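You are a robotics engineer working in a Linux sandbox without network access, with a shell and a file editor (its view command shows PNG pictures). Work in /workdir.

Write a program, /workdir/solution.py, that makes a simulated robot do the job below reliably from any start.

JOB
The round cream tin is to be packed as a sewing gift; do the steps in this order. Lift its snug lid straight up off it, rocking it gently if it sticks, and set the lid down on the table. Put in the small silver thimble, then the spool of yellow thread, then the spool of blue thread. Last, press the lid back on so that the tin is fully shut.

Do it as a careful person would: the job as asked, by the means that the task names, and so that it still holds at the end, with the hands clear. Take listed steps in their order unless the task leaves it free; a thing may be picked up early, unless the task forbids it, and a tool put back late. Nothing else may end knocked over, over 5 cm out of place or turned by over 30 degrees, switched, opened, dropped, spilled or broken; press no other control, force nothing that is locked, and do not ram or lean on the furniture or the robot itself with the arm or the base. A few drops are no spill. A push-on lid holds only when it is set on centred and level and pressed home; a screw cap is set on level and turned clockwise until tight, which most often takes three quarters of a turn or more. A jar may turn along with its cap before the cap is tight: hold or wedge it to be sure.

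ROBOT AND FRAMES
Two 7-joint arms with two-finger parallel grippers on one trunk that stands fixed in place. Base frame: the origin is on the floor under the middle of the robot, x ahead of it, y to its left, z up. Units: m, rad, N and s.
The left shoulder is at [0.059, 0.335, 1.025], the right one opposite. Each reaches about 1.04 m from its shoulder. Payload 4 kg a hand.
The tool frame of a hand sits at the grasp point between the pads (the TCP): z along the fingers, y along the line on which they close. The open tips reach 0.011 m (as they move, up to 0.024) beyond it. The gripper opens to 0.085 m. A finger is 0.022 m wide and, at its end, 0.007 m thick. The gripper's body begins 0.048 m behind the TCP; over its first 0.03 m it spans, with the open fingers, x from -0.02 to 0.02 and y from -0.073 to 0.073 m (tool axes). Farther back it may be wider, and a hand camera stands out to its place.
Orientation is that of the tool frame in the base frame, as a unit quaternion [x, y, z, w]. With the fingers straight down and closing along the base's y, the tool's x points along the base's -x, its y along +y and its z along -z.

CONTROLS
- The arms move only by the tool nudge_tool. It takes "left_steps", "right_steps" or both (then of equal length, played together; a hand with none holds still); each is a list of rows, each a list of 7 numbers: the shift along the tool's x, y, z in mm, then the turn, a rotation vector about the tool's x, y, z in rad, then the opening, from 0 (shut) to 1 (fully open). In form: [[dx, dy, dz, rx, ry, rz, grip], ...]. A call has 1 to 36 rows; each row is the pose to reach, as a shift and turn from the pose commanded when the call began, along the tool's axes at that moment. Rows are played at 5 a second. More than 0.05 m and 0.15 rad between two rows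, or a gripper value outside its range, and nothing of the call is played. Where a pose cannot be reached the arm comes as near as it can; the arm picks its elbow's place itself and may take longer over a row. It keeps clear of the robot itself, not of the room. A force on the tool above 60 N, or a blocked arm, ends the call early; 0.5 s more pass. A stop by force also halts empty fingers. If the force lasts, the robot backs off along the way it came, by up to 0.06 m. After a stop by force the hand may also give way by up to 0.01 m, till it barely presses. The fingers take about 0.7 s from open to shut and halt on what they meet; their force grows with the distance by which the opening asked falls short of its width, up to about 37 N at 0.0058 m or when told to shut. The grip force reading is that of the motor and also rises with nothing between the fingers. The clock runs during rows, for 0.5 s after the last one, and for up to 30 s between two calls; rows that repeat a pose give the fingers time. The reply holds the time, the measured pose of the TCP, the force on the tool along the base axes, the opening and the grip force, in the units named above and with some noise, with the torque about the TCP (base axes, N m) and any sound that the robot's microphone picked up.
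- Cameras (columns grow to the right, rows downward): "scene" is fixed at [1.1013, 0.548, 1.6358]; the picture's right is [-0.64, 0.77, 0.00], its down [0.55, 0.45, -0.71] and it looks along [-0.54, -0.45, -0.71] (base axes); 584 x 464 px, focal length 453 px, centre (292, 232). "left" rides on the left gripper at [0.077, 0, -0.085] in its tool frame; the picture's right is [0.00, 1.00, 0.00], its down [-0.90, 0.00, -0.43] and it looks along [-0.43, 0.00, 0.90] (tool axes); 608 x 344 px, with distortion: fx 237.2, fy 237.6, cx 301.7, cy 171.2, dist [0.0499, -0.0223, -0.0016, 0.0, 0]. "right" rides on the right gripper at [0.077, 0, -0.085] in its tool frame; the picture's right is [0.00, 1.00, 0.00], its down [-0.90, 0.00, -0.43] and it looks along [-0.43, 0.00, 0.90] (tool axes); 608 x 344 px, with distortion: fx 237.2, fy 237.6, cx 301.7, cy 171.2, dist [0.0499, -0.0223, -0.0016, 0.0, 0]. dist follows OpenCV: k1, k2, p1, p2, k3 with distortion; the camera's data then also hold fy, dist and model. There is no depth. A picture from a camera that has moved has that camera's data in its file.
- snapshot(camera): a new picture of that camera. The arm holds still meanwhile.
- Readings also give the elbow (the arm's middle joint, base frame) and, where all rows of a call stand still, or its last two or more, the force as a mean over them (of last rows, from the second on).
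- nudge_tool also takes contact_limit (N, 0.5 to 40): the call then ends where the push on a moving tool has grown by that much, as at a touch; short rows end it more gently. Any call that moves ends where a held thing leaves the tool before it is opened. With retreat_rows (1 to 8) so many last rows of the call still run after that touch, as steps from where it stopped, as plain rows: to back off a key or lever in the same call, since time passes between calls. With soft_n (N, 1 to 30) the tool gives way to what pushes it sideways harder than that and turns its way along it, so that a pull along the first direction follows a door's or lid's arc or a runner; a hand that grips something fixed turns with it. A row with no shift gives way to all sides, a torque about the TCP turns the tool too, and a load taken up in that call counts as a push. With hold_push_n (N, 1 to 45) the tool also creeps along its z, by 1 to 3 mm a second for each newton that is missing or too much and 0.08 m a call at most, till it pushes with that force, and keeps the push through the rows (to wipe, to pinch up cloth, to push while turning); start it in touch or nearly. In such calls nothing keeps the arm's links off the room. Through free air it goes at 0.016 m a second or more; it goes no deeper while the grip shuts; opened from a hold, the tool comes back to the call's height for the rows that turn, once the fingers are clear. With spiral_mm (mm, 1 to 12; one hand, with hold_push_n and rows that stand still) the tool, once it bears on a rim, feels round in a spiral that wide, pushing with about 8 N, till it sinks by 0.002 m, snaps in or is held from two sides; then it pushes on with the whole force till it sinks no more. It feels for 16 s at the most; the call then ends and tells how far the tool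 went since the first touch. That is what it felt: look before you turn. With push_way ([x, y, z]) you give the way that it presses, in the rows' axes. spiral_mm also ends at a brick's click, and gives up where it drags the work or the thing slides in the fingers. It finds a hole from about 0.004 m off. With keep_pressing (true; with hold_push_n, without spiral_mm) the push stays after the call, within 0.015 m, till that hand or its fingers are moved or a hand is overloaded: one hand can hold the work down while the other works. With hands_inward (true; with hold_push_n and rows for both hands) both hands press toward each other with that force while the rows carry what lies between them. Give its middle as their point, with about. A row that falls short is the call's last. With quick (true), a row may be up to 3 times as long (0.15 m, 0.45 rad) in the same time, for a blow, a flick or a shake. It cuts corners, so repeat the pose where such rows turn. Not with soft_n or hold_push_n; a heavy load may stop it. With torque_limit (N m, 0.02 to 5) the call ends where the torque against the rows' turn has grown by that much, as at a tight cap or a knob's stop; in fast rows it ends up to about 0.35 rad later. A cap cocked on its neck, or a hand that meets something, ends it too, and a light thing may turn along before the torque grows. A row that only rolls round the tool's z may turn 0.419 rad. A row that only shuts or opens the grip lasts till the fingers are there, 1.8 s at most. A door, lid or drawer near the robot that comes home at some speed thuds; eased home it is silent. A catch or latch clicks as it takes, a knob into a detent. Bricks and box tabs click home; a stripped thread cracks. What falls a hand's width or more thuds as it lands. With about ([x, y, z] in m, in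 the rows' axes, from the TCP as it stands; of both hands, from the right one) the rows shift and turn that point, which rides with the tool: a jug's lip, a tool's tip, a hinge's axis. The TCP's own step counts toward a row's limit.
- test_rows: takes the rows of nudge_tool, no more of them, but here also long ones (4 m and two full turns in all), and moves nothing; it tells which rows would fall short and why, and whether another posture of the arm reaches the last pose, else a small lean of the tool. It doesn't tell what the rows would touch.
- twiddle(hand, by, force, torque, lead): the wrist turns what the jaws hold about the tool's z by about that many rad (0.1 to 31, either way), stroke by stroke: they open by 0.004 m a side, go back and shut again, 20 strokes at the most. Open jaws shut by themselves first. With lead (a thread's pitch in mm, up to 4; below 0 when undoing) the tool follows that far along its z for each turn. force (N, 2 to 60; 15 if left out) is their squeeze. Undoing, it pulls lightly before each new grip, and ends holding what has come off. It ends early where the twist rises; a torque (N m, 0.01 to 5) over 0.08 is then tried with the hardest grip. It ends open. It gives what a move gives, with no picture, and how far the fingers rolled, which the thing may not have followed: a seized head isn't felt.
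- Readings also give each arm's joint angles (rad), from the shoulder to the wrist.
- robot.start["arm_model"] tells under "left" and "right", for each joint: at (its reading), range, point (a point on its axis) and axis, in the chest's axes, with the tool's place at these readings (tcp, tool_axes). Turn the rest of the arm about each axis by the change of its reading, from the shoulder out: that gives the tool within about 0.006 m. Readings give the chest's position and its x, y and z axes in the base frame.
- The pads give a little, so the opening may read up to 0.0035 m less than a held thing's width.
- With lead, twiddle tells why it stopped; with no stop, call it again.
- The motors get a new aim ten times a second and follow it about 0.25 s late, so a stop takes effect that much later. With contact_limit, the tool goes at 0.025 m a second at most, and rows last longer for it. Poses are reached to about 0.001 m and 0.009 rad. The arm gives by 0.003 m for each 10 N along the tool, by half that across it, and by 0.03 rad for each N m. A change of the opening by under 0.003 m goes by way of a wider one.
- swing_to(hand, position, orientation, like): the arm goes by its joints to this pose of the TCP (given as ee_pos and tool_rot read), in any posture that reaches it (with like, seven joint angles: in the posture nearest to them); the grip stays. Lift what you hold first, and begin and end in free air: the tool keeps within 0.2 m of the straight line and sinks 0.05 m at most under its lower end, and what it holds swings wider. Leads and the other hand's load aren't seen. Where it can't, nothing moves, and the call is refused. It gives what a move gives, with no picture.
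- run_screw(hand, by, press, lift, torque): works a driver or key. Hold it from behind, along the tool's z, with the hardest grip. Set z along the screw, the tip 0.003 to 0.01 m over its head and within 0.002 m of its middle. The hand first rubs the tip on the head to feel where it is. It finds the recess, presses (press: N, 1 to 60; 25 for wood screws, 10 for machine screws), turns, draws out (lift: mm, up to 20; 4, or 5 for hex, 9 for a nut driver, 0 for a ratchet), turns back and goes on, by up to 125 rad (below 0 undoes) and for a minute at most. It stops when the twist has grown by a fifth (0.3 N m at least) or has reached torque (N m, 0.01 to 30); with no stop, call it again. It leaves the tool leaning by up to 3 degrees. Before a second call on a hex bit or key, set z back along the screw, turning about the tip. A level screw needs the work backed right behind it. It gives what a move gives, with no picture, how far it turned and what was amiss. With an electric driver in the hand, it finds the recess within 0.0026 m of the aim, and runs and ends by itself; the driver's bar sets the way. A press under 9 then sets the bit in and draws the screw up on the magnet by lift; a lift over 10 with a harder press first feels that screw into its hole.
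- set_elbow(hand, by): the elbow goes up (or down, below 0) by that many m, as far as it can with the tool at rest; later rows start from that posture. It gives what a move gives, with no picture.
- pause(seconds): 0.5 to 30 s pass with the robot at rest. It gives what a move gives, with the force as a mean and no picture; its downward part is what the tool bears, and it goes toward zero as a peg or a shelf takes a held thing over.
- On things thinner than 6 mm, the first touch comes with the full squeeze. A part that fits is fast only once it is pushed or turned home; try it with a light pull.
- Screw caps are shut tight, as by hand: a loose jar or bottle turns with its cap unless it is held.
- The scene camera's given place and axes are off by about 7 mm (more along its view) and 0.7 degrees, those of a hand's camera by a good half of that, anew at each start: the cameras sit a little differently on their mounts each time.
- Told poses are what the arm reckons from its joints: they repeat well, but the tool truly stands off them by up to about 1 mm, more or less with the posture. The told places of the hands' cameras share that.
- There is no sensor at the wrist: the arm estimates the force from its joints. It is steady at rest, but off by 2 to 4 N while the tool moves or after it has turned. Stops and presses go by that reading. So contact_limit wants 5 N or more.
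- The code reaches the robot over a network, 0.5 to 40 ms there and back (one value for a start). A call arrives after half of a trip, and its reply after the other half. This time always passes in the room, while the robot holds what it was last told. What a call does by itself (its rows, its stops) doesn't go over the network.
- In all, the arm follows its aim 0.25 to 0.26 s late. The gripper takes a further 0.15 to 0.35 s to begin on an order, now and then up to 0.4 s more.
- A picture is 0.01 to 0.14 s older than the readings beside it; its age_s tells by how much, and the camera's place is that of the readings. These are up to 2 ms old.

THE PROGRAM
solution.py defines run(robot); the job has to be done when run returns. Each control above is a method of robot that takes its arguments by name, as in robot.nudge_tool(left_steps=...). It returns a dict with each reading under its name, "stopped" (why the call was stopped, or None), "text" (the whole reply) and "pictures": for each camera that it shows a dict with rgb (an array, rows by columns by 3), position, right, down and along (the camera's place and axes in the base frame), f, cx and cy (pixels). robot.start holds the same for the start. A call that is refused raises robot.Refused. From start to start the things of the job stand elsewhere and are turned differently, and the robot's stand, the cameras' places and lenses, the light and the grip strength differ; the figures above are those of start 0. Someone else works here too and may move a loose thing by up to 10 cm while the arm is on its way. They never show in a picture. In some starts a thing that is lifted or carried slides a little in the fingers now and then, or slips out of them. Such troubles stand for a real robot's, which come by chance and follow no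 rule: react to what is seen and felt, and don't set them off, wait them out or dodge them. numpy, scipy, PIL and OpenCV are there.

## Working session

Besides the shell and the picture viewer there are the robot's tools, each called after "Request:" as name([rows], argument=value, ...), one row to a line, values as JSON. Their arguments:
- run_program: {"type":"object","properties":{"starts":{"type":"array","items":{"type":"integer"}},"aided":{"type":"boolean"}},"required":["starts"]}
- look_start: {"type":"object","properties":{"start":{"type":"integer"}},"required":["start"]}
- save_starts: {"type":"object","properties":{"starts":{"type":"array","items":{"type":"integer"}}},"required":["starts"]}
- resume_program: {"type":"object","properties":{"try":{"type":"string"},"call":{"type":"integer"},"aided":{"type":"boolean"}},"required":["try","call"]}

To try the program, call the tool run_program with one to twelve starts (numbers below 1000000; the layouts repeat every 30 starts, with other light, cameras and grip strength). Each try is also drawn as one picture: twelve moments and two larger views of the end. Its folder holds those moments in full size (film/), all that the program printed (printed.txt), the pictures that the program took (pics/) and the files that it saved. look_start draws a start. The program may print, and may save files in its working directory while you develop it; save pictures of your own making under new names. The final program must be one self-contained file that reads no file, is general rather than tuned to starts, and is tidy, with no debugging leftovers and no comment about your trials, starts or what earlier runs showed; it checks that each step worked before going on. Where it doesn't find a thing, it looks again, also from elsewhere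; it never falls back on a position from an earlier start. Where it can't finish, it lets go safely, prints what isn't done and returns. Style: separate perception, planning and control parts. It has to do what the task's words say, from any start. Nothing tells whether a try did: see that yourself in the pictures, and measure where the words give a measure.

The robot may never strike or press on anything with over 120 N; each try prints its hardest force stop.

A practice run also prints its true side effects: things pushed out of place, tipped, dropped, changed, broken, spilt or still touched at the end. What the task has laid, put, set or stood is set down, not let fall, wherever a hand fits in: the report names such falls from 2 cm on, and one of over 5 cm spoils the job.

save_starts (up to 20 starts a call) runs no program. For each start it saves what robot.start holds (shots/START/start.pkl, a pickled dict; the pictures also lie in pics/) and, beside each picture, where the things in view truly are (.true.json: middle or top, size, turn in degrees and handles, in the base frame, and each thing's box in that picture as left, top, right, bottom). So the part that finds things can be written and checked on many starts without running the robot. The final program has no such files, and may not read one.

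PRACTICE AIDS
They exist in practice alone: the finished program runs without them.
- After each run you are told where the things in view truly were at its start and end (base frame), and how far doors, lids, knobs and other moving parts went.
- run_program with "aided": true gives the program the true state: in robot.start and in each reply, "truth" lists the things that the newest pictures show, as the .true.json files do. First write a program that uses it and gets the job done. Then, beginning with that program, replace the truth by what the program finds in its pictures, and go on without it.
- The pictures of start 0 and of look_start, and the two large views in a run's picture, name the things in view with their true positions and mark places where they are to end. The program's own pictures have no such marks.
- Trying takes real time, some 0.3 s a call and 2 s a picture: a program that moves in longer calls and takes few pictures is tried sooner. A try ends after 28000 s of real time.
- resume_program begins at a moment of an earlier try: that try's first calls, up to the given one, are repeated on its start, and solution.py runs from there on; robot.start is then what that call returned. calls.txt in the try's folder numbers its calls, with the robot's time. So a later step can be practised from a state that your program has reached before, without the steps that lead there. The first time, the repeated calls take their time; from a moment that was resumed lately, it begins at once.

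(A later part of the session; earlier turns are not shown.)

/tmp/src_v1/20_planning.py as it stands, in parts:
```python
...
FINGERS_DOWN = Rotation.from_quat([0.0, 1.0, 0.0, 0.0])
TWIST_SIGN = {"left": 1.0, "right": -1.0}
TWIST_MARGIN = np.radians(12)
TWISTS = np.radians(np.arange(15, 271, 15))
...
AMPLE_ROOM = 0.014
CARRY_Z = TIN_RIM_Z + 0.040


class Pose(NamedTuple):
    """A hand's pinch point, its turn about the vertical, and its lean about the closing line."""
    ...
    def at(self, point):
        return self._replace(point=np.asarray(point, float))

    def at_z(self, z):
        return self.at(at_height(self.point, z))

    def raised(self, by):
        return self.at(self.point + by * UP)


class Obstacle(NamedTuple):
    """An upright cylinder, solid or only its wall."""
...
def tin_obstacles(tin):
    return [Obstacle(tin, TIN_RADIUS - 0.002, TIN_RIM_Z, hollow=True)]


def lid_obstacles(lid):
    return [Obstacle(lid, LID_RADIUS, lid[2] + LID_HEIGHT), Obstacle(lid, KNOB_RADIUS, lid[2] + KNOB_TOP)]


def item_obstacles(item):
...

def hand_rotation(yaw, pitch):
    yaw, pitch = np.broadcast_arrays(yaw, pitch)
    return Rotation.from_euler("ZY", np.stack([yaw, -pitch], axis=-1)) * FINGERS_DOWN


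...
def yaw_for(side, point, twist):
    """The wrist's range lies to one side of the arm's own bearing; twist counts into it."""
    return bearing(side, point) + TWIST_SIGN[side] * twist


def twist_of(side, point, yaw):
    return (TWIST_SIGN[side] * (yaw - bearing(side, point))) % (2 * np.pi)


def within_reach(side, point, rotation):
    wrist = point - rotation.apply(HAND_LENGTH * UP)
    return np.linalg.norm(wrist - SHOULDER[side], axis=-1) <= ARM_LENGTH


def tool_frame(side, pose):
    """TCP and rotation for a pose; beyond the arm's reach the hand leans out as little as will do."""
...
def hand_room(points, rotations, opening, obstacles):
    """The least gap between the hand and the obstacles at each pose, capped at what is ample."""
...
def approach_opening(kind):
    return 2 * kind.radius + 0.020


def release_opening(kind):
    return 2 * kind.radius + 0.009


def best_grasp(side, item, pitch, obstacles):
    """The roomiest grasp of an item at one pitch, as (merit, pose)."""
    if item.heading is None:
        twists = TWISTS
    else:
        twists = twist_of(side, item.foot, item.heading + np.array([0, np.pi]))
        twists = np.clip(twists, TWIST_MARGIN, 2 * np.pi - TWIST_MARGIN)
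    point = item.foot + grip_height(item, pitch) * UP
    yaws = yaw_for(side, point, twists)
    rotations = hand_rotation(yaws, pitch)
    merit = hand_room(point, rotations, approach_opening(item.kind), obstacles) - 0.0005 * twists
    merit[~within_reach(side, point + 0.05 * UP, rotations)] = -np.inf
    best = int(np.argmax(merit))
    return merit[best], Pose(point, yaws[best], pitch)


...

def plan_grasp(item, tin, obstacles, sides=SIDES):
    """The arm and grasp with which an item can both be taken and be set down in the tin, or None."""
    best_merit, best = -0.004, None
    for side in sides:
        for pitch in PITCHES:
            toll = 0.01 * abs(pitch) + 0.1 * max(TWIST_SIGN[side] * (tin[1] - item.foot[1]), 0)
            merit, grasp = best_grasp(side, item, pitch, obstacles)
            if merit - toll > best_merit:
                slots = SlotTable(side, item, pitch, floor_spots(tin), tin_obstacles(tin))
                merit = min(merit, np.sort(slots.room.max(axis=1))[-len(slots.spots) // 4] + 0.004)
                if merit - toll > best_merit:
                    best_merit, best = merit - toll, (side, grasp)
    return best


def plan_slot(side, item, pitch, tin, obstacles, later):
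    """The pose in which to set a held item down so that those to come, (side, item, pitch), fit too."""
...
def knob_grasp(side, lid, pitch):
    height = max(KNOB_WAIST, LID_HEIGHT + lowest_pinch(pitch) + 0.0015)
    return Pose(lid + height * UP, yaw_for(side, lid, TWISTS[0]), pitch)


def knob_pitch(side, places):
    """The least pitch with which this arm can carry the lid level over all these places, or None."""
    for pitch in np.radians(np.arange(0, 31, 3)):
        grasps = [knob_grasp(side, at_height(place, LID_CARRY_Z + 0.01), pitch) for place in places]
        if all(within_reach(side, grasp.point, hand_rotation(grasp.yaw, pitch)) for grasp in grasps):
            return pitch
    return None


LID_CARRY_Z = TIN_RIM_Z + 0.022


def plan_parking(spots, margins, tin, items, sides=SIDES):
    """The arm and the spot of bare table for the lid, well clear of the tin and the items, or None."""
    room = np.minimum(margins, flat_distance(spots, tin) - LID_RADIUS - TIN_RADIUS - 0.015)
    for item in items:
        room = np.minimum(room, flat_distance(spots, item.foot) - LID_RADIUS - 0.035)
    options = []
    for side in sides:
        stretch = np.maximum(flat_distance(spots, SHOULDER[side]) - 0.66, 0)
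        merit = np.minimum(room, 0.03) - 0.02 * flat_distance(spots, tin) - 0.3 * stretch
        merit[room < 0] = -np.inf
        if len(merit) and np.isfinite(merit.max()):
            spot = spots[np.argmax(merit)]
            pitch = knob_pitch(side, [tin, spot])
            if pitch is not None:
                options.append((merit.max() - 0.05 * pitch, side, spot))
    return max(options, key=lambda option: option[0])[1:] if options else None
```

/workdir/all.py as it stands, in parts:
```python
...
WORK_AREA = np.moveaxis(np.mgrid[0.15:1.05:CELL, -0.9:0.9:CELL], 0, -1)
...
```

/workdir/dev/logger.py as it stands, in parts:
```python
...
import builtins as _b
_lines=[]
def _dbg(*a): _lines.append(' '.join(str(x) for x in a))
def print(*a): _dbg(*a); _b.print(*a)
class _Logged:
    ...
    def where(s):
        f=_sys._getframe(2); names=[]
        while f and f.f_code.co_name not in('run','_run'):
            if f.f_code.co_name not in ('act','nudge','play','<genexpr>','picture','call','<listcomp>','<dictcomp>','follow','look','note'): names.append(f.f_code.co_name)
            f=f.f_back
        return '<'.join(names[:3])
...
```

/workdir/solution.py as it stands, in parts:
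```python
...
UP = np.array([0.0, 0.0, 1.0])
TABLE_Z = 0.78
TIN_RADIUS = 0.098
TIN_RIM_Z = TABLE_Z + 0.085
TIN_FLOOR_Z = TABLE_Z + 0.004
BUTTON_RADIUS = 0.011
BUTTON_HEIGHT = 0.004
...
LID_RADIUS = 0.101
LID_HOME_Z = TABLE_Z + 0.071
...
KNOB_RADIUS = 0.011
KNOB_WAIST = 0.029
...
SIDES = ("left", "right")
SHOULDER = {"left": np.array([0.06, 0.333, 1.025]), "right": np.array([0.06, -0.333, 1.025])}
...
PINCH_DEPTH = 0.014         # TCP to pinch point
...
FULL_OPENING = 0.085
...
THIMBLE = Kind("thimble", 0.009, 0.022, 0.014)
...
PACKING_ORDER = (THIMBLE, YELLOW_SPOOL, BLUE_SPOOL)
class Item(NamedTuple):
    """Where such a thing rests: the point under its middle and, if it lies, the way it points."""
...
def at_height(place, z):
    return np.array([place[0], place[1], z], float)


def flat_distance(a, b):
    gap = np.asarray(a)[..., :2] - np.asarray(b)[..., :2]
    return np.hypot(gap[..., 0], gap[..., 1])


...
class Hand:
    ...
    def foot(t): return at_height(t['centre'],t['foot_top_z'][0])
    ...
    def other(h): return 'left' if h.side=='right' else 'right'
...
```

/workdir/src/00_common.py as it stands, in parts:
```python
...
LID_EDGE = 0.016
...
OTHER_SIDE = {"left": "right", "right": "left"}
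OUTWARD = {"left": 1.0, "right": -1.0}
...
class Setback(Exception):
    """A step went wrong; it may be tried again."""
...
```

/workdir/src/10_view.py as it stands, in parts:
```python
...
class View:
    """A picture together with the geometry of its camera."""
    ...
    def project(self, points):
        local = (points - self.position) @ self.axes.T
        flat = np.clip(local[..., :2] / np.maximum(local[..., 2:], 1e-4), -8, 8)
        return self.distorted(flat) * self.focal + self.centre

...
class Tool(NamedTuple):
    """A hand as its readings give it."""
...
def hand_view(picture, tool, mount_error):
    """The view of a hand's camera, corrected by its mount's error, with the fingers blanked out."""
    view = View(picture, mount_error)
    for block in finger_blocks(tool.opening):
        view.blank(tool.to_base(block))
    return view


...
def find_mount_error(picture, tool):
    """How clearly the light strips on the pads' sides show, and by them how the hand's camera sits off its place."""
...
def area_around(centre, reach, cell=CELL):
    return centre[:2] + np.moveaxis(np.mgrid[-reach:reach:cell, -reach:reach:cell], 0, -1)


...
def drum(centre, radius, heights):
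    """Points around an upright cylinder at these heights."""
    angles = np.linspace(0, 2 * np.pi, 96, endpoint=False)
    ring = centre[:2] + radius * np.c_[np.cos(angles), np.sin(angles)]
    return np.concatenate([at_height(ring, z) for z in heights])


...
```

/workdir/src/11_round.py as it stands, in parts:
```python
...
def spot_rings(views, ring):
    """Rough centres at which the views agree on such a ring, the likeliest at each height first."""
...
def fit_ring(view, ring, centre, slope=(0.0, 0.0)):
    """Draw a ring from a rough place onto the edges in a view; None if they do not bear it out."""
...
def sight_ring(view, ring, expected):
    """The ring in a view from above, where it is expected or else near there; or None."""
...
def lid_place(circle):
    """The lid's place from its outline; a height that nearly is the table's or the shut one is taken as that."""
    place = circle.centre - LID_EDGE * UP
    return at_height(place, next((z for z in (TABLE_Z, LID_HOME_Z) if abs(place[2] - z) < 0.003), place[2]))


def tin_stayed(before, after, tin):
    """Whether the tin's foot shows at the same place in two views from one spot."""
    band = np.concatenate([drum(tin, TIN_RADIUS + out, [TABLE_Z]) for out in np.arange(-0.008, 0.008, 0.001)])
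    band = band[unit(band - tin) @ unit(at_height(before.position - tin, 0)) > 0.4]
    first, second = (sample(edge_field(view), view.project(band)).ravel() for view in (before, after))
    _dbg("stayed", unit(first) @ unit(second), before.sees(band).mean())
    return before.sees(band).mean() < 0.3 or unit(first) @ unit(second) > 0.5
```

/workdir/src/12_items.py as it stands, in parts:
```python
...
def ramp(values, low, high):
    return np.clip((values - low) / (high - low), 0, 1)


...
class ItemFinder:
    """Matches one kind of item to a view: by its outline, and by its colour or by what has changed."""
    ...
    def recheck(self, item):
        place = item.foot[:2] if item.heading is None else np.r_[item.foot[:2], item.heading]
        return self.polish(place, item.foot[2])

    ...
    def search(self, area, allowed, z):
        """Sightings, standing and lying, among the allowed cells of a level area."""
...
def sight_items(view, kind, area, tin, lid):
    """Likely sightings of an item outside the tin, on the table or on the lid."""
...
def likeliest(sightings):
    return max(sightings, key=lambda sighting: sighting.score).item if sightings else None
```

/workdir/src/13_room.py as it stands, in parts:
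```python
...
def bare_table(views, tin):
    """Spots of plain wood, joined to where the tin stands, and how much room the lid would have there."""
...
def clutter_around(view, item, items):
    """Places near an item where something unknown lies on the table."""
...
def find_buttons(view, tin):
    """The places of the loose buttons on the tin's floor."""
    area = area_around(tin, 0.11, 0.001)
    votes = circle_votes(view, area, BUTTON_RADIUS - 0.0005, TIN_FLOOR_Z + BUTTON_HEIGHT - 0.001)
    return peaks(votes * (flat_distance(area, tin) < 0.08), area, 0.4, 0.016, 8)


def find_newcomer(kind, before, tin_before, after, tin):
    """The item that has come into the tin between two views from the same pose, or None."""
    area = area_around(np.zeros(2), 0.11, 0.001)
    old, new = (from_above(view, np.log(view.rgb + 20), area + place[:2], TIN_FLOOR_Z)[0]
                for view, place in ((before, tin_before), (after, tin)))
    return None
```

```bash
cd /workdir; python - <<'E'
s=open('src/13_room.py').read()
s=s[:s.index("def find_newcomer")]+'''class TinLook(NamedTuple):
    """A look down into the open tin."""
    side: str
    view: View
    rim: Circle

    def floor_pixels(self):
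        return self.view.project(drum(self.rim.centre, 0.06, [TIN_FLOOR_Z]))


def find_newcomer(kind, before, after):
    """The item that has come into the tin between two looks by the same hand, or None."""
    warp, _ = cv2.findHomography(before.floor_pixels(), after.floor_pixels())
    old = cv2.warpPerspective(before.view.rgb, warp, after.view.clear.shape[::-1])
    difference = np.log(after.view.rgb + 20) - np.log(old + 20)
    difference = cv2.GaussianBlur(difference, (0, 0), 1.0) - cv2.GaussianBlur(difference, (0, 0), 20.0)
    finder = ItemFinder(after.view, kind, change=ramp(np.linalg.norm(difference, axis=2), 0.08, 0.4))
    area = area_around(after.rim.centre, 0.14)
    sightings = finder.search(area, flat_distance(area, after.rim.centre) < 0.09, TIN_FLOOR_Z)
    _dbg("newcomer", kind.name, [(np.round(s.item.foot, 3).tolist(), s.item.heading and round(s.item.heading, 1), round(s.score, 2)) for s in sorted(sightings, key=lambda s: -s.score)[:3]])
    return likeliest([sighting for sighting in sightings if sighting.score > 0.3])
'''
open('src/13_room.py','w').write(s)

s=open('src/20_planning.py').read()
s=s.replace('TWIST_SIGN = {"left": 1.0, "right": -1.0}\n','').replace("TWIST_SIGN","OUTWARD")
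s=s.replace("CARRY_Z = TIN_RIM_Z + 0.040\n","CARRY_Z = TIN_RIM_Z + 0.052\nPEER_Z = TIN_RIM_Z + 0.075\nLOOKOUT_Z = TABLE_Z + 0.25\n")
s=s.replace("LID_CARRY_Z = TIN_RIM_Z + 0.022\n\n\n","")
s=s.replace('''def best_grasp(side, item, pitch, obstacles):
    """The roomiest grasp of an item at one pitch, as (merit, pose)."""''','''def best_grasp(side, item, pitch, obstacles, clutter):
    """The roomiest grasp of an item at one pitch, as (merit, pose); clutter may be flat, so it only sways the choice."""''')
s=s.replace("    best = int(np.argmax(merit))\n    return merit[best]","    best = np.argmax(merit + 0.4 * hand_room(point, rotations, approach_opening(item.kind), clutter))\n    return merit[best]")
s=s.replace("def plan_grasp(item, tin, obstacles, sides=SIDES):","def plan_grasp(item, tin, obstacles, sides, clutter=()):").replace("best_grasp(side, item, pitch, obstacles)\n","best_grasp(side, item, pitch, obstacles, clutter)\n")
s=s.replace('''def hand_rotation(''','''def button_obstacles(buttons):
    return [Obstacle(button, BUTTON_RADIUS, TIN_FLOOR_Z + BUTTON_HEIGHT) for button in buttons]


def clutter_obstacles(cells):
    return [Obstacle(cell, 0.004, TABLE_Z + 0.022) for cell in cells]


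def hand_rotation(''')
s=s[:s.index("def knob_pitch")]+'''def knob_pitch(side, places):
    """The least pitch with which this arm can carry the lid level over all these places, or None."""
    for pitch in np.radians(np.arange(0, 31, 3)):
        grasps = [knob_grasp(side, place, pitch).at_z(CARRY_Z + 0.01) for place in places]
        if all(within_reach(side, grasp.point, hand_rotation(grasp.yaw, pitch)) for grasp in grasps):
            return pitch
    return None


def nearest_side(*places):
    return min(SIDES, key=lambda side: flat_distance(np.array(places), SHOULDER[side]).max())


def plan_parking(spots, margins, tin, lid, items):
    """The spot of bare table for the lid, well clear of the tin and the items, or None."""
    room = np.minimum(margins, flat_distance(spots, tin) - LID_RADIUS - TIN_RADIUS - 0.015)
    # The table's near edge can be faint against the floor, so the lid stays about as far in as the tin.
    room = np.minimum(room, spots[:, 0] - tin[0] + 0.055)
    for item in items:
        room = np.minimum(room, flat_distance(spots, item.foot) - LID_RADIUS - 0.035)
    stretch = np.min([np.maximum(flat_distance(spots, SHOULDER[side]), flat_distance(lid, SHOULDER[side]))
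                      for side in SIDES], axis=0)
    merit = np.minimum(room, 0.03) - 0.02 * flat_distance(spots, tin) - 0.2 * np.maximum(stretch - 0.66, 0)
    usable = (room > 0) & (stretch < 0.8)
    return spots[usable][np.argmax(merit[usable])] if usable.any() else None


def peering_pose(side, place, pitch=0.0):
    return knob_grasp(side, at_height(place, TABLE_Z), pitch).at_z(PEER_Z)


def lookout_pose(side, tin, ahead=-0.12, aside=0.35):
    """A pose high beside the tin from which the hand's camera overlooks the table; the plain one is out of the way."""
    point = at_height(tin[:2] + [ahead, OUTWARD[side] * aside], LOOKOUT_Z)
    return Pose(point, OUTWARD[side] * max(OUTWARD[side] * yaw_for(side, point, TWIST_MARGIN), 0.0), 0.25)


def further_lookouts(tin):
    return [(side, lookout_pose(side, tin, ahead, aside))
            for ahead, aside in ((-0.02, 0.12), (-0.06, 0.55), (-0.14, -0.03)) for side in SIDES]


def reachable(place):
    return place[0] > 0.25 and flat_distance(place, SHOULDER[nearest_side(place)]) < 0.85
'''
open('src/20_planning.py','w').write(s)
E
cat > src/30_control.py <<'E'


# =============================================================================
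# Control: one hand
# =============================================================================

ROW_TIME = 0.2
MAX_ROWS = 36
FAST, STEADY, SLOW, PROBE, CREEP = 0.22, 0.15, 0.06, 0.025, 0.015
TURN_SPEED = 0.65
TOUCH_FORCE = 6.0
PLAIN_POSTURE = [-0.3, 0.5, -0.4, 1.6, 0.2, 1.1, 2.5]


class Rig:
    """The robot, its latest readings, and what the lid's sounds have told."""

    def __init__(self, robot):
        self.robot = robot
        self.reading = robot.start
        self.lid_fast = True

    def call(self, control, **arguments):
        try:
            return getattr(self.robot, control)(**arguments)
        except self.robot.Refused as refusal:
            raise Setback(f"{control} was refused: {refusal}") from refusal

    def act(self, control, **arguments):
        """Run a control that moves or waits; gives why it ended early, or None."""
        self.reading = self.call(control, **arguments)
        heard = " ".join(line for line in self.reading["text"].splitlines() if line.startswith("heard"))
        if "pop" in heard or "snap" in heard:
            self.lid_fast = heard.rfind("snap") > heard.rfind("pop")
        return self.reading["stopped"] or ("a pose is out of reach" if "out of reach" in self.reading["text"] else None)

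    def picture(self, camera):
        if self.reading is self.robot.start:
            return self.reading["pictures"][camera]
        return self.call("snapshot", camera=camera)["pictures"][camera]


class Hand:
    """Moves one hand through poses. Rows count from the commanded pose, so that is tracked here."""

    def __init__(self, rig, side):
        self.rig, self.side = rig, side
        self.aim = (self.tcp, self.rotation)
        self.grip = min(self.opening / FULL_OPENING, 1.0)
        facing = self.rotation.apply([-1.0, 0.0, 0.0])
        twist = twist_of(side, self.point, np.arctan2(facing[1], facing[0]))
        self.pose = Pose(self.point, yaw_for(side, self.point, (twist + 1.0) % (2 * np.pi) - 1.0))
        self.taken_at = None
        self.mount = (0.0, np.zeros(4))

    def read(self, name):
        return self.rig.reading[f"{self.side}_{name}"]

    @property
    def tcp(self):
        return np.array(self.read("ee_pos"))

    @property
    def rotation(self):
        return Rotation.from_quat(self.read("tool_rot"))

    @property
    def point(self):
        return self.tcp + self.rotation.apply(PINCH_DEPTH * UP)

    @property
    def opening(self):
        return self.read("opening")

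    @property
    def holding(self):
        return self.grip == 0 and self.opening > 0.006

    def view(self):
        picture, tool = self.rig.picture(self.side), Tool(self.tcp, self.rotation, self.opening)
        if self.mount[0] < 2.0 and self.opening > 0.05:
            self.mount = max(self.mount, find_mount_error(picture, tool), key=lambda mount: mount[0])
        return hand_view(picture, tool, self.mount[1])

    def nudge(self, rows, **options):
        return self.rig.act("nudge_tool", **{f"{self.side}_steps": rows}, **options)

    def path_to(self, goal, speed, eased):
        start = self.pose
        swing = abs(goal.yaw - start.yaw) + abs(goal.pitch - start.pitch)
        duration = max(np.linalg.norm(goal.point - start.point) / speed, swing / TURN_SPEED)
        fewest = int(duration / ROW_TIME) + 1 + 2 * eased
        for count in range(fewest, fewest + 60):
            rows = np.arange(count)
            pace = np.minimum(np.minimum(rows + 0.7, count - rows - 0.3), 2.4) if eased else np.ones(count)
            shares = np.cumsum(pace) / pace.sum()
            path = [Pose(*(a + share * (b - a) for a, b in zip(start, goal))) for share in shares]
            frames = [self.aim] + [tool_frame(self.side, pose) for pose in path]
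            if all(np.linalg.norm(b[0] - a[0]) < 0.048 and (a[1].inv() * b[1]).magnitude() < 0.145
                   for a, b in zip(frames, frames[1:])):
                break
        return path + [goal] * eased

    def play(self, path, **options):
        """Go through poses; gives why the hand stopped on the way, or None."""
        for first in range(0, len(path), MAX_ROWS):
            poses = path[first:first + MAX_ROWS]
            frames = [tool_frame(self.side, pose) for pose in poses]
            origin, back = self.aim[0], self.aim[1].inv()
            rows = [np.r_[1000 * back.apply(tcp - origin), (back * rotation).as_rotvec(), self.grip].tolist()
                    for tcp, rotation in frames]
            stop = self.nudge(rows, **options)
            if stop:
                misses = [np.linalg.norm(tcp - self.tcp) + 0.1 * (rotation.inv() * self.rotation).magnitude()
                          for tcp, rotation in frames]
                turning = (back * frames[-1][1]).magnitude() > 0.01 or (back * self.rotation).magnitude() > 0.03
                self.aim = (self.tcp, self.rotation if turning else frames[-1][1])
                self.pose = poses[np.argmin(misses)].at(self.point)
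                return stop
            self.aim, self.pose = frames[-1], poses[-1]
        return None

    def check(self, stop):
        if self.taken_at is not None and not self.holding:
            self.taken_at = None
            raise Setback("it slipped from the fingers")
        if stop:
            raise Setback(stop)

    def move(self, goal, speed=FAST, opening=None):
        if opening is not None:
            self.grip = opening / FULL_OPENING
        self.check(self.play(self.path_to(goal, speed, eased=True)))

    def feel(self, goal, speed=CREEP, force=TOUCH_FORCE):
        """Creep toward a pose; True if the hand met something before it got there."""
        stop = self.play(self.path_to(goal, speed, eased=False), contact_limit=force)
        touched = stop is not None and "force" in stop
        self.check(None if touched else stop)
        return touched

    def set_fingers(self, opening):
        self.grip, self.taken_at = opening / FULL_OPENING, None
        self.nudge([[0.0] * 6 + [self.grip]])

    def pick(self, grasp, width):
        """Come down on a thing and grip it; it has to be about as wide as expected."""
        if self.feel(grasp, PROBE) and self.point[2] > grasp.point[2] + 0.004:
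            raise Setback("the fingers met something on the way down")
        opening = self.opening
        self.set_fingers(0.0)
        if not width - 0.0065 < self.opening < width + 0.0015:
            self.set_fingers(opening)
            raise Setback("the fingers did not close on it")
        self.taken_at = grasp

    def put_down(self, pose, opening):
        """Lower what is held until it bears on something, and let go."""
        self.move(pose.at_z(min(pose.point[2] + 0.02, self.pose.point[2])), SLOW)
        if not self.feel(pose.raised(-0.012)):
            raise Setback("nothing bears it where it was to be set down")
        self.set_fingers(opening)

    def rise(self, speed=SLOW):
        if self.pose.point[2] < CARRY_Z - 0.001:
            self.move(self.pose.at_z(CARRY_Z), speed)

    def rock(self):
        """Tip what is held a little to all four sides."""
        tips = [(0, 1), (0, -1), (0, 0), (1, 0), (-1, 0), (0, 0)]
        self.check(self.nudge([[0.0, 0.0, 0.0, 0.035 * x, 0.05 * y, 0.0, self.grip] for x, y in tips for _ in range(2)]))

    def back_off(self):
        """Put back whatever is still held, and rise clear."""
        self.rise()
        if self.taken_at is not None:
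            self.move(self.taken_at.at_z(CARRY_Z), STEADY)
            self.put_down(self.taken_at, self.opening + 0.014)
            self.rise()

    def untangle(self):
        """If the shoulder or the wrist is turned over, near a joint's end, swing into the plain posture."""
        joints = self.read("joint angles")
        if min(joints[5], joints[6]) < 0 or max(abs(joints[0]), abs(joints[2])) > 1.8:
            tcp, rotation = tool_frame(self.side, self.pose)
            self.rig.act("swing_to", hand=self.side, position=tcp.tolist(),
                         orientation=rotation.as_quat().tolist(), like=PLAIN_POSTURE)
            self.aim = (self.tcp, self.rotation)
E
cat > src/40_job.py <<'E'


# =============================================================================
# Control: the job
# =============================================================================

TRIES = 7
PRESS_FORCES = (22.0, 35.0)


class Job:
    """What is known of the things, and the steps. Each step looks afresh, so it can be tried again after a setback."""

    def __init__(self, robot):
        self.rig = Rig(robot)
        self.hands = {side: Hand(self.rig, side) for side in SIDES}
        self.tin = at_height(WORK_AREA.mean(axis=(0, 1)), TABLE_Z)
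        self.lid = None
        self.lid_level = True
        self.bare_spots = None
        self.loose = {}
        self.vain_places = []
        self.in_transit = None
        self.packed = {}            # with places counted from the tin's middle
        self.tin_look = None

    # ---- Looking -------------------------------------------------------------

    def stand_by(self, side):
        hand, pose = self.hands[side], lookout_pose(side, self.tin)
        if np.linalg.norm(hand.pose.point - pose.point) > 0.04 or hand.pose.pitch != pose.pitch:
            try:
                hand.move(pose, opening=FULL_OPENING)
            finally:
                hand.untangle()
        return hand

    def use(self, side):
        self.stand_by(OTHER_SIDE[side])
        return self.hands[side]

    def overviews(self):
        """Views of the table: first from where the hands stand by, then from one other place after another."""
        yield [self.stand_by(side).view() for side in SIDES]
        for side, pose in further_lookouts(self.tin):
            hand = self.use(side)
            hand.move(pose, opening=FULL_OPENING)
            yield [hand.view()]

    def ring_guesses(self, ring, overviews):
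        for views in overviews:
            yield from filter(reachable, spot_rings(views + [View(self.rig.picture("scene"))], ring))

    def look_down_on(self, ring, place, side=None, pitch=0.0):
        """View a ring from right above: where it was last, else wherever one shows."""
        tried = []
        for guess in chain([place], self.ring_guesses(ring, self.overviews())):
            while len(tried) < 8 and all(flat_distance(guess, other) > 0.005 for other in tried):
                tried.append(guess)
                hand = self.use(side or nearest_side(guess, self.tin))
                hand.move(peering_pose(hand.side, guess, pitch), opening=FULL_OPENING)
                view = hand.view()
                circle = sight_ring(view, ring, guess)
                _dbg("ring", ring.name, circle)
                if circle and flat_distance(circle.centre, guess) < 0.012:
                    return view, circle
                guess = circle.centre if circle else guess
        raise Setback(f"the {ring.name} is not in sight")

    def look_at_lid(self, side=None):
        _, circle = self.look_down_on(LID_RING, self.lid + LID_EDGE * UP, side)
        self.lid, self.lid_level = lid_place(circle), np.linalg.norm(circle.slope) < 0.04

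    def look_into_tin(self, side, pitch=0.0):
        view, rim = self.look_down_on(TIN_RING, at_height(self.tin, TIN_RIM_Z), side, pitch)
        self.tin, self.tin_look = at_height(rim.centre, TABLE_Z), TinLook(side, view, rim)

    def note_items(self, views, area):
        """Update where the unpacked items are; gives the kinds that were seen."""
        seen = set()
        for kind in PACKING_ORDER[len(self.packed):]:
            item = likeliest([sighting for view in views for sighting in sight_items(view, kind, area, self.tin, self.lid)
                              if reachable(sighting.item.foot) and self.worth_a_try(sighting.item)])
            if item:
                self.loose[kind] = item
                seen.add(kind)
        return seen

    def worth_a_try(self, item):
        return sum(vain.kind == item.kind and flat_distance(vain.foot, item.foot) < 0.012 for vain in self.vain_places) < 2

    def scan_table(self, wanted):
        """Look over the table until all wanted items have been seen."""
        missing = set(wanted)
        for views in self.overviews():
            missing -= self.note_items(views, WORK_AREA)
            self.bare_spots = self.bare_spots or bare_table(views, self.tin)
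            if not missing:
                return
        raise Setback("not in sight: " + ", ".join(kind.name for kind in missing))

    def survey(self):
        first_views = [hand.view() for hand in self.hands.values()]
        shut_lid = LID_RING._replace(heights=LID_RING.heights[:1])
        centre = next(self.ring_guesses(shut_lid, chain([first_views], self.overviews())), None)
        if centre is None:
            raise Setback("the tin is not in sight")
        self.tin, self.lid = at_height(centre, TABLE_Z), at_height(centre, LID_HOME_Z)
        self.scan_table(PACKING_ORDER)

    # ---- The lid -------------------------------------------------------------

    def lid_is_aside(self):
        return (self.lid[2] == TABLE_Z and self.lid_level and flat_distance(self.lid, self.tin) > 2 * LID_RADIUS
                and all(flat_distance(self.lid, item.foot) > LID_RADIUS + 0.02 for item in self.loose.values()))

    def lid_is_seated(self):
        return self.lid[2] < LID_HOME_Z + 0.007 and self.lid_level and flat_distance(self.lid, self.tin) < 0.01

    def parking_spot(self):
        spot = plan_parking(*self.bare_spots, self.tin, self.lid, self.loose.values())
        if spot is None:
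            self.bare_spots = None
            self.scan_table(())
            raise Setback("there is no free spot for the lid")
        return spot

    def take_lid(self, hand, pitch):
        """Grip the knob, after a last look from just above it."""
        hand.move(knob_grasp(hand.side, self.lid, pitch).raised(0.02), STEADY, opening=0.04)
        circle = fit_ring(hand.view(), LID_RING, self.lid + LID_EDGE * UP)
        _dbg("lid close", circle)
        if circle is None or flat_distance(circle.centre, self.lid) > 0.005:
            raise Setback("the lid is no longer where it was seen")
        self.lid = at_height(circle.centre, self.lid[2])
        hand.pick(knob_grasp(hand.side, self.lid, pitch), 2 * KNOB_RADIUS)

    def work_lid_loose(self, hand, watcher, before):
        """Draw the lid straight up; if the tin comes along, set it back and rock the lid."""
        for _ in range(4):
            hand.move(hand.taken_at.raised(0.008), CREEP)
            if tin_stayed(before, watcher.view(), self.tin) and not self.rig.lid_fast:
                break
            hand.move(hand.taken_at.raised(0.002), CREEP)
            hand.rock()
        hand.move(hand.taken_at.raised(0.02), CREEP)
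        if self.rig.lid_fast and not tin_stayed(before, watcher.view(), self.tin):
            raise Setback("the lid sticks")

    def carry_lid(self, hand, place):
        """Carry the gripped lid level to above a place; gives the pose in which it rests there."""
        rest = knob_grasp(hand.side, place, hand.pose.pitch)
        try:
            hand.rise()
            hand.move(rest.at_z(CARRY_Z), STEADY)
        finally:
            self.lid = at_height(hand.point, TIN_RIM_Z)
        return rest

    def set_lid_aside(self):
        side = nearest_side(self.lid, self.parking_spot())
        self.look_at_lid(side)
        if self.lid_is_aside():
            return
        if self.lid[2] == LID_HOME_Z:
            self.tin = at_height(self.lid, TABLE_Z)
        spot, seated = self.parking_spot(), self.lid_is_seated()
        side = side if knob_pitch(side, [self.lid, spot]) is not None else nearest_side(self.lid, spot)
        hand, watcher = self.use(side), self.hands[OTHER_SIDE[side]]
        before = watcher.view()
        self.take_lid(hand, knob_pitch(side, [self.lid, spot]))
        if seated:
            self.work_lid_loose(hand, watcher, before)
        hand.put_down(self.carry_lid(hand, spot), 0.045)
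        self.lid = spot
        hand.rise(STEADY)
        self.look_at_lid(side)
        if not self.lid_is_aside():
            raise Setback("the lid does not lie free on the table")

    def centre_lid(self, hand, rim):
        """Bring the held lid to just above the rim, centred on it; gives the pose in which it would be home."""
        home = rim.centre + (LID_HOME_Z + LID_EDGE - TIN_RIM_Z) * UP
        for _ in range(5):
            lid = sight_ring(hand.view(), LID_RING, hand.point - (KNOB_WAIST - LID_EDGE) * UP)
            _dbg("held lid", lid, lid and np.degrees(lid.slope - rim.slope), lid and 1000 * (home - lid.centre))
            if lid is None or np.linalg.norm(lid.slope - rim.slope) > 0.05:
                raise Setback("the lid hangs askew")
            way = home - lid.centre
            seat = hand.pose.at(hand.pose.point + way)
            if np.hypot(way[0], way[1]) < 0.0008 and way[2] > -0.025:
                return seat
            hand.move(seat.raised(0.022), SLOW)
        raise Setback("the lid does not settle over the tin")

    def seat_lid(self, side):
        pitch = knob_pitch(side, [self.lid, self.tin]) or 0.0
        self.look_into_tin(side, pitch)
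        hand, watcher = self.use(side), self.hands[OTHER_SIDE[side]]
        before = watcher.view()
        self.look_at_lid(side)
        self.take_lid(hand, pitch)
        self.carry_lid(hand, self.tin)
        if not tin_stayed(before, watcher.view(), self.tin):
            raise Setback("the tin is no longer where it was seen")
        seat = self.centre_lid(hand, self.tin_look.rim)
        if hand.feel(seat.raised(0.004)) and hand.point[2] > seat.point[2] + 0.007:
            raise Setback("the lid caught on the rim")
        hand.set_fingers(0.036)
        self.lid = at_height(self.tin, LID_HOME_Z)

    def press_lid(self, side):
        """Press with the finger tips on both sides of the knob."""
        hand = self.use(side)
        home = knob_grasp(side, at_height(self.lid, LID_HOME_Z), hand.pose.pitch)
        if hand.point[2] > home.point[2] + 0.012:
            hand.move(home.raised(0.012), SLOW, opening=0.036)
        for force in PRESS_FORCES:
            hand.feel(home.raised(-0.025), force=force)
            hand.move(home.raised(0.008), SLOW)
            if self.rig.lid_fast:
                break
        hand.rise(STEADY)

    def close_tin(self):
        if not self.lid_is_aside():
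            self.look_at_lid()
        if not self.lid_is_aside() and not self.lid_is_seated():
            self.set_lid_aside()
        side = nearest_side(self.lid, self.tin)
        if self.lid_is_aside():
            self.seat_lid(side)
        self.press_lid(side)
        self.look_at_lid(side)
        if not (self.lid_is_seated() and self.lid[2] == LID_HOME_Z and self.rig.lid_fast):
            raise Setback("the lid has not snapped home")

    # ---- Thimble and spools --------------------------------------------------

    def grasp_for(self, item, sides=SIDES, clutter=()):
        others = [obstacle for other in self.loose.values() if other.kind != item.kind for obstacle in item_obstacles(other)]
        obstacles = tin_obstacles(self.tin) + lid_obstacles(self.lid) + others
        return plan_grasp(item, self.tin, obstacles, sides, clutter_obstacles(clutter))

    def slot_for(self, side, item, pitch):
        obstacles = tin_obstacles(self.tin) + button_obstacles(find_buttons(self.tin_look.view, self.tin))
        for packed in self.packed.values():
            obstacles += item_obstacles(packed._replace(foot=packed.foot + self.tin))
        waiting = [self.loose[kind] for kind in PACKING_ORDER[len(self.packed) + 1:] if kind in self.loose]
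        later = [(plan[0], other, plan[1].pitch) for other, plan in zip(waiting, map(self.grasp_for, waiting)) if plan]
        return plan_slot(side, item, pitch, self.tin, obstacles, later)

    def lose_sight_of(self, kind, why):
        self.vain_places.append(self.loose.pop(kind))
        return Setback(why)

    def home_in(self, hand, kind, grasp):
        """Follow an item with the hand's camera until the fingers stand right over it; gives the grasp."""
        for _ in range(4):
            expected = self.loose[kind]
            hand.rise(STEADY)
            hand.move(grasp._replace(pitch=0.0).at_z(CARRY_Z), opening=FULL_OPENING)
            view = hand.view()
            if kind not in self.note_items([view], area_around(expected.foot, 0.16)):
                break
            item = self.loose[kind]
            plan = self.grasp_for(item, [hand.side], clutter_around(view, item, self.loose.values()))
            if plan is None:
                raise Setback(f"the {hand.side} hand has no room to take it")
            grasp = plan[1]
            if flat_distance(item.foot, expected.foot) > 0.02:
                continue
            hand.move(grasp.at_z(CARRY_Z), opening=approach_opening(kind))
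            hand.move(grasp.at_z(item.foot[2] + kind.length + 0.02), STEADY)
            close = ItemFinder(hand.view(), kind).recheck(item)
            _dbg("close", close, grasp)
            if close.score > (0.45 if kind == THIMBLE else 0.3):
                return grasp.at(grasp.point + close.item.foot - item.foot)
        raise self.lose_sight_of(kind, "it is not where it was seen")

    def note_arrival(self, kind, expected=None):
        """Look into the tin for the item that has left the hand."""
        before = self.tin_look
        self.look_into_tin(before.side)
        item = find_newcomer(kind, before, self.tin_look) or expected
        self.in_transit = None
        if item:
            self.packed[kind] = item._replace(foot=item.foot - self.tin)

    def pack(self, kind):
        if self.in_transit == kind:
            self.note_arrival(kind)
        if kind in self.packed:
            return
        if kind not in self.loose:
            self.scan_table([kind])
        plan = self.grasp_for(self.loose[kind])
        if plan is None:
            raise self.lose_sight_of(kind, "neither hand has room to take it")
        hand = self.use(plan[0])
        if self.tin_look is None or self.tin_look.side != hand.side:
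            self.look_into_tin(hand.side)
        grasp = self.home_in(hand, kind, plan[1])
        item = self.loose[kind]
        slot = self.slot_for(hand.side, item, grasp.pitch)
        _dbg("slot", slot.point - self.tin, slot)
        self.vain_places.append(self.loose.pop(kind))
        hand.pick(grasp, 2 * kind.radius)
        self.in_transit = kind
        hand.rise(STEADY)
        hand.move(slot.at_z(CARRY_Z), STEADY)
        rim = fit_ring(hand.view(), TIN_RING, self.tin_look.rim.centre)
        _dbg("rim with item", rim)
        if rim is None or flat_distance(rim.centre, self.tin) > 0.006:
            raise Setback("the tin is no longer where it was seen")
        hand.put_down(slot, release_opening(kind))
        hand.rise()
        self.note_arrival(kind, Item(kind, at_height(slot.point, TIN_FLOOR_Z), item.heading and slot.yaw))

    # ---- Running the steps ---------------------------------------------------

    def recover(self):
        """After a setback: both hands empty and clear of the things, as far as that can be done."""
        for hand in self.hands.values():
            for _ in range(3):
                try:
                    hand.back_off()
                    break
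                except Setback as setback:
                    print(f"Backing off: {setback}.")

    def persist(self, task, step):
        for _ in range(TRIES):
            try:
                step()
                return True
            except Setback as setback:
                print(f"Setback in '{task}': {setback}.")
                self.recover()
        return False

    def withdraw(self):
        for side in SIDES:
            self.stand_by(side)


def run(robot):
    job = Job(robot)
    steps = {"find the things": job.survey, "set the lid aside": job.set_lid_aside}
    steps.update({f"put in the {kind.name}": partial(job.pack, kind) for kind in PACKING_ORDER})
    steps["press the lid on"] = job.close_tin
    undone = list(steps)
    while undone and job.persist(undone[0], steps[undone[0]]):
        undone.pop(0)
    job.persist("take the hands away", job.withdraw)
    print("Not done: " + ", ".join(undone) + "." if undone else "The tin is packed and shut.")
E
python - <<'E'
s=open('/workdir/dev/logger.py').read()
s=s.replace("_lines=[]","_lines=[]; np.set_printoptions(precision=4,suppress=True,linewidth=200,legacy='1.25')")
s=s.replace("'follow','look','note'","'follow','look','note','view','persist','check'")
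open('/workdir/dev/logger.py','w').write(s)
E
cat > dev/build.sh <<'E'
cd /workdir
if [ "$1" = final ]; then cat src/*.py | grep -v '^ *_dbg(' > solution.py; else cat src/*.py dev/logger.py > solution.py; fi
python -m py_compile solution.py && wc -l solution.py
E
sed -i "s/    g={}$/    g={'_dbg':lambda *a:None}/" dev/data.py; sh dev/build.sh
```

```text
1474 solution.py
```

Request:
run_program(starts=[2], aided=true)

```text
start 2: the program ran to its end; ended at 166 s after 101 calls; force stops 0; side effects: none; picture: runs/010_start2/film.png
truly, at the start (base frame, m): button tin middle [0.64, 0.0, 0.822], turned -90.0 degrees; thimble middle [0.727, 0.284, 0.791], turned 125.0 degrees; thread spool middle [0.732, -0.335, 0.801], turned 151.0 degrees; thread spool middle [0.616, -0.318, 0.801], turned 68.0 degrees; lid middle [0.64, 0.0, 0.868], turned -90.0 degrees
truly, at the end (base frame, m): button tin middle [0.64, 0.0, 0.822], turned -90.0 degrees; thimble middle [0.621, 0.009, 0.795], turned -140.0 degrees; thread spool middle [0.623, -0.029, 0.805], turned 60.0 degrees; thread spool middle [0.659, 0.0, 0.805], turned 96.0 degrees; lid middle [0.64, 0.0, 0.868], turned -90.0 degrees; white dish middle [0.84, 0.26, 0.79], turned -90.0 degrees
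truly, parts that move: chain-nose pliers grip turns from 21 (shut) to 0 (open) degrees: 20.8 at the start, 20.8 to 20.8 on the way, 20.8 at the end
The tin is packed and shut.
```

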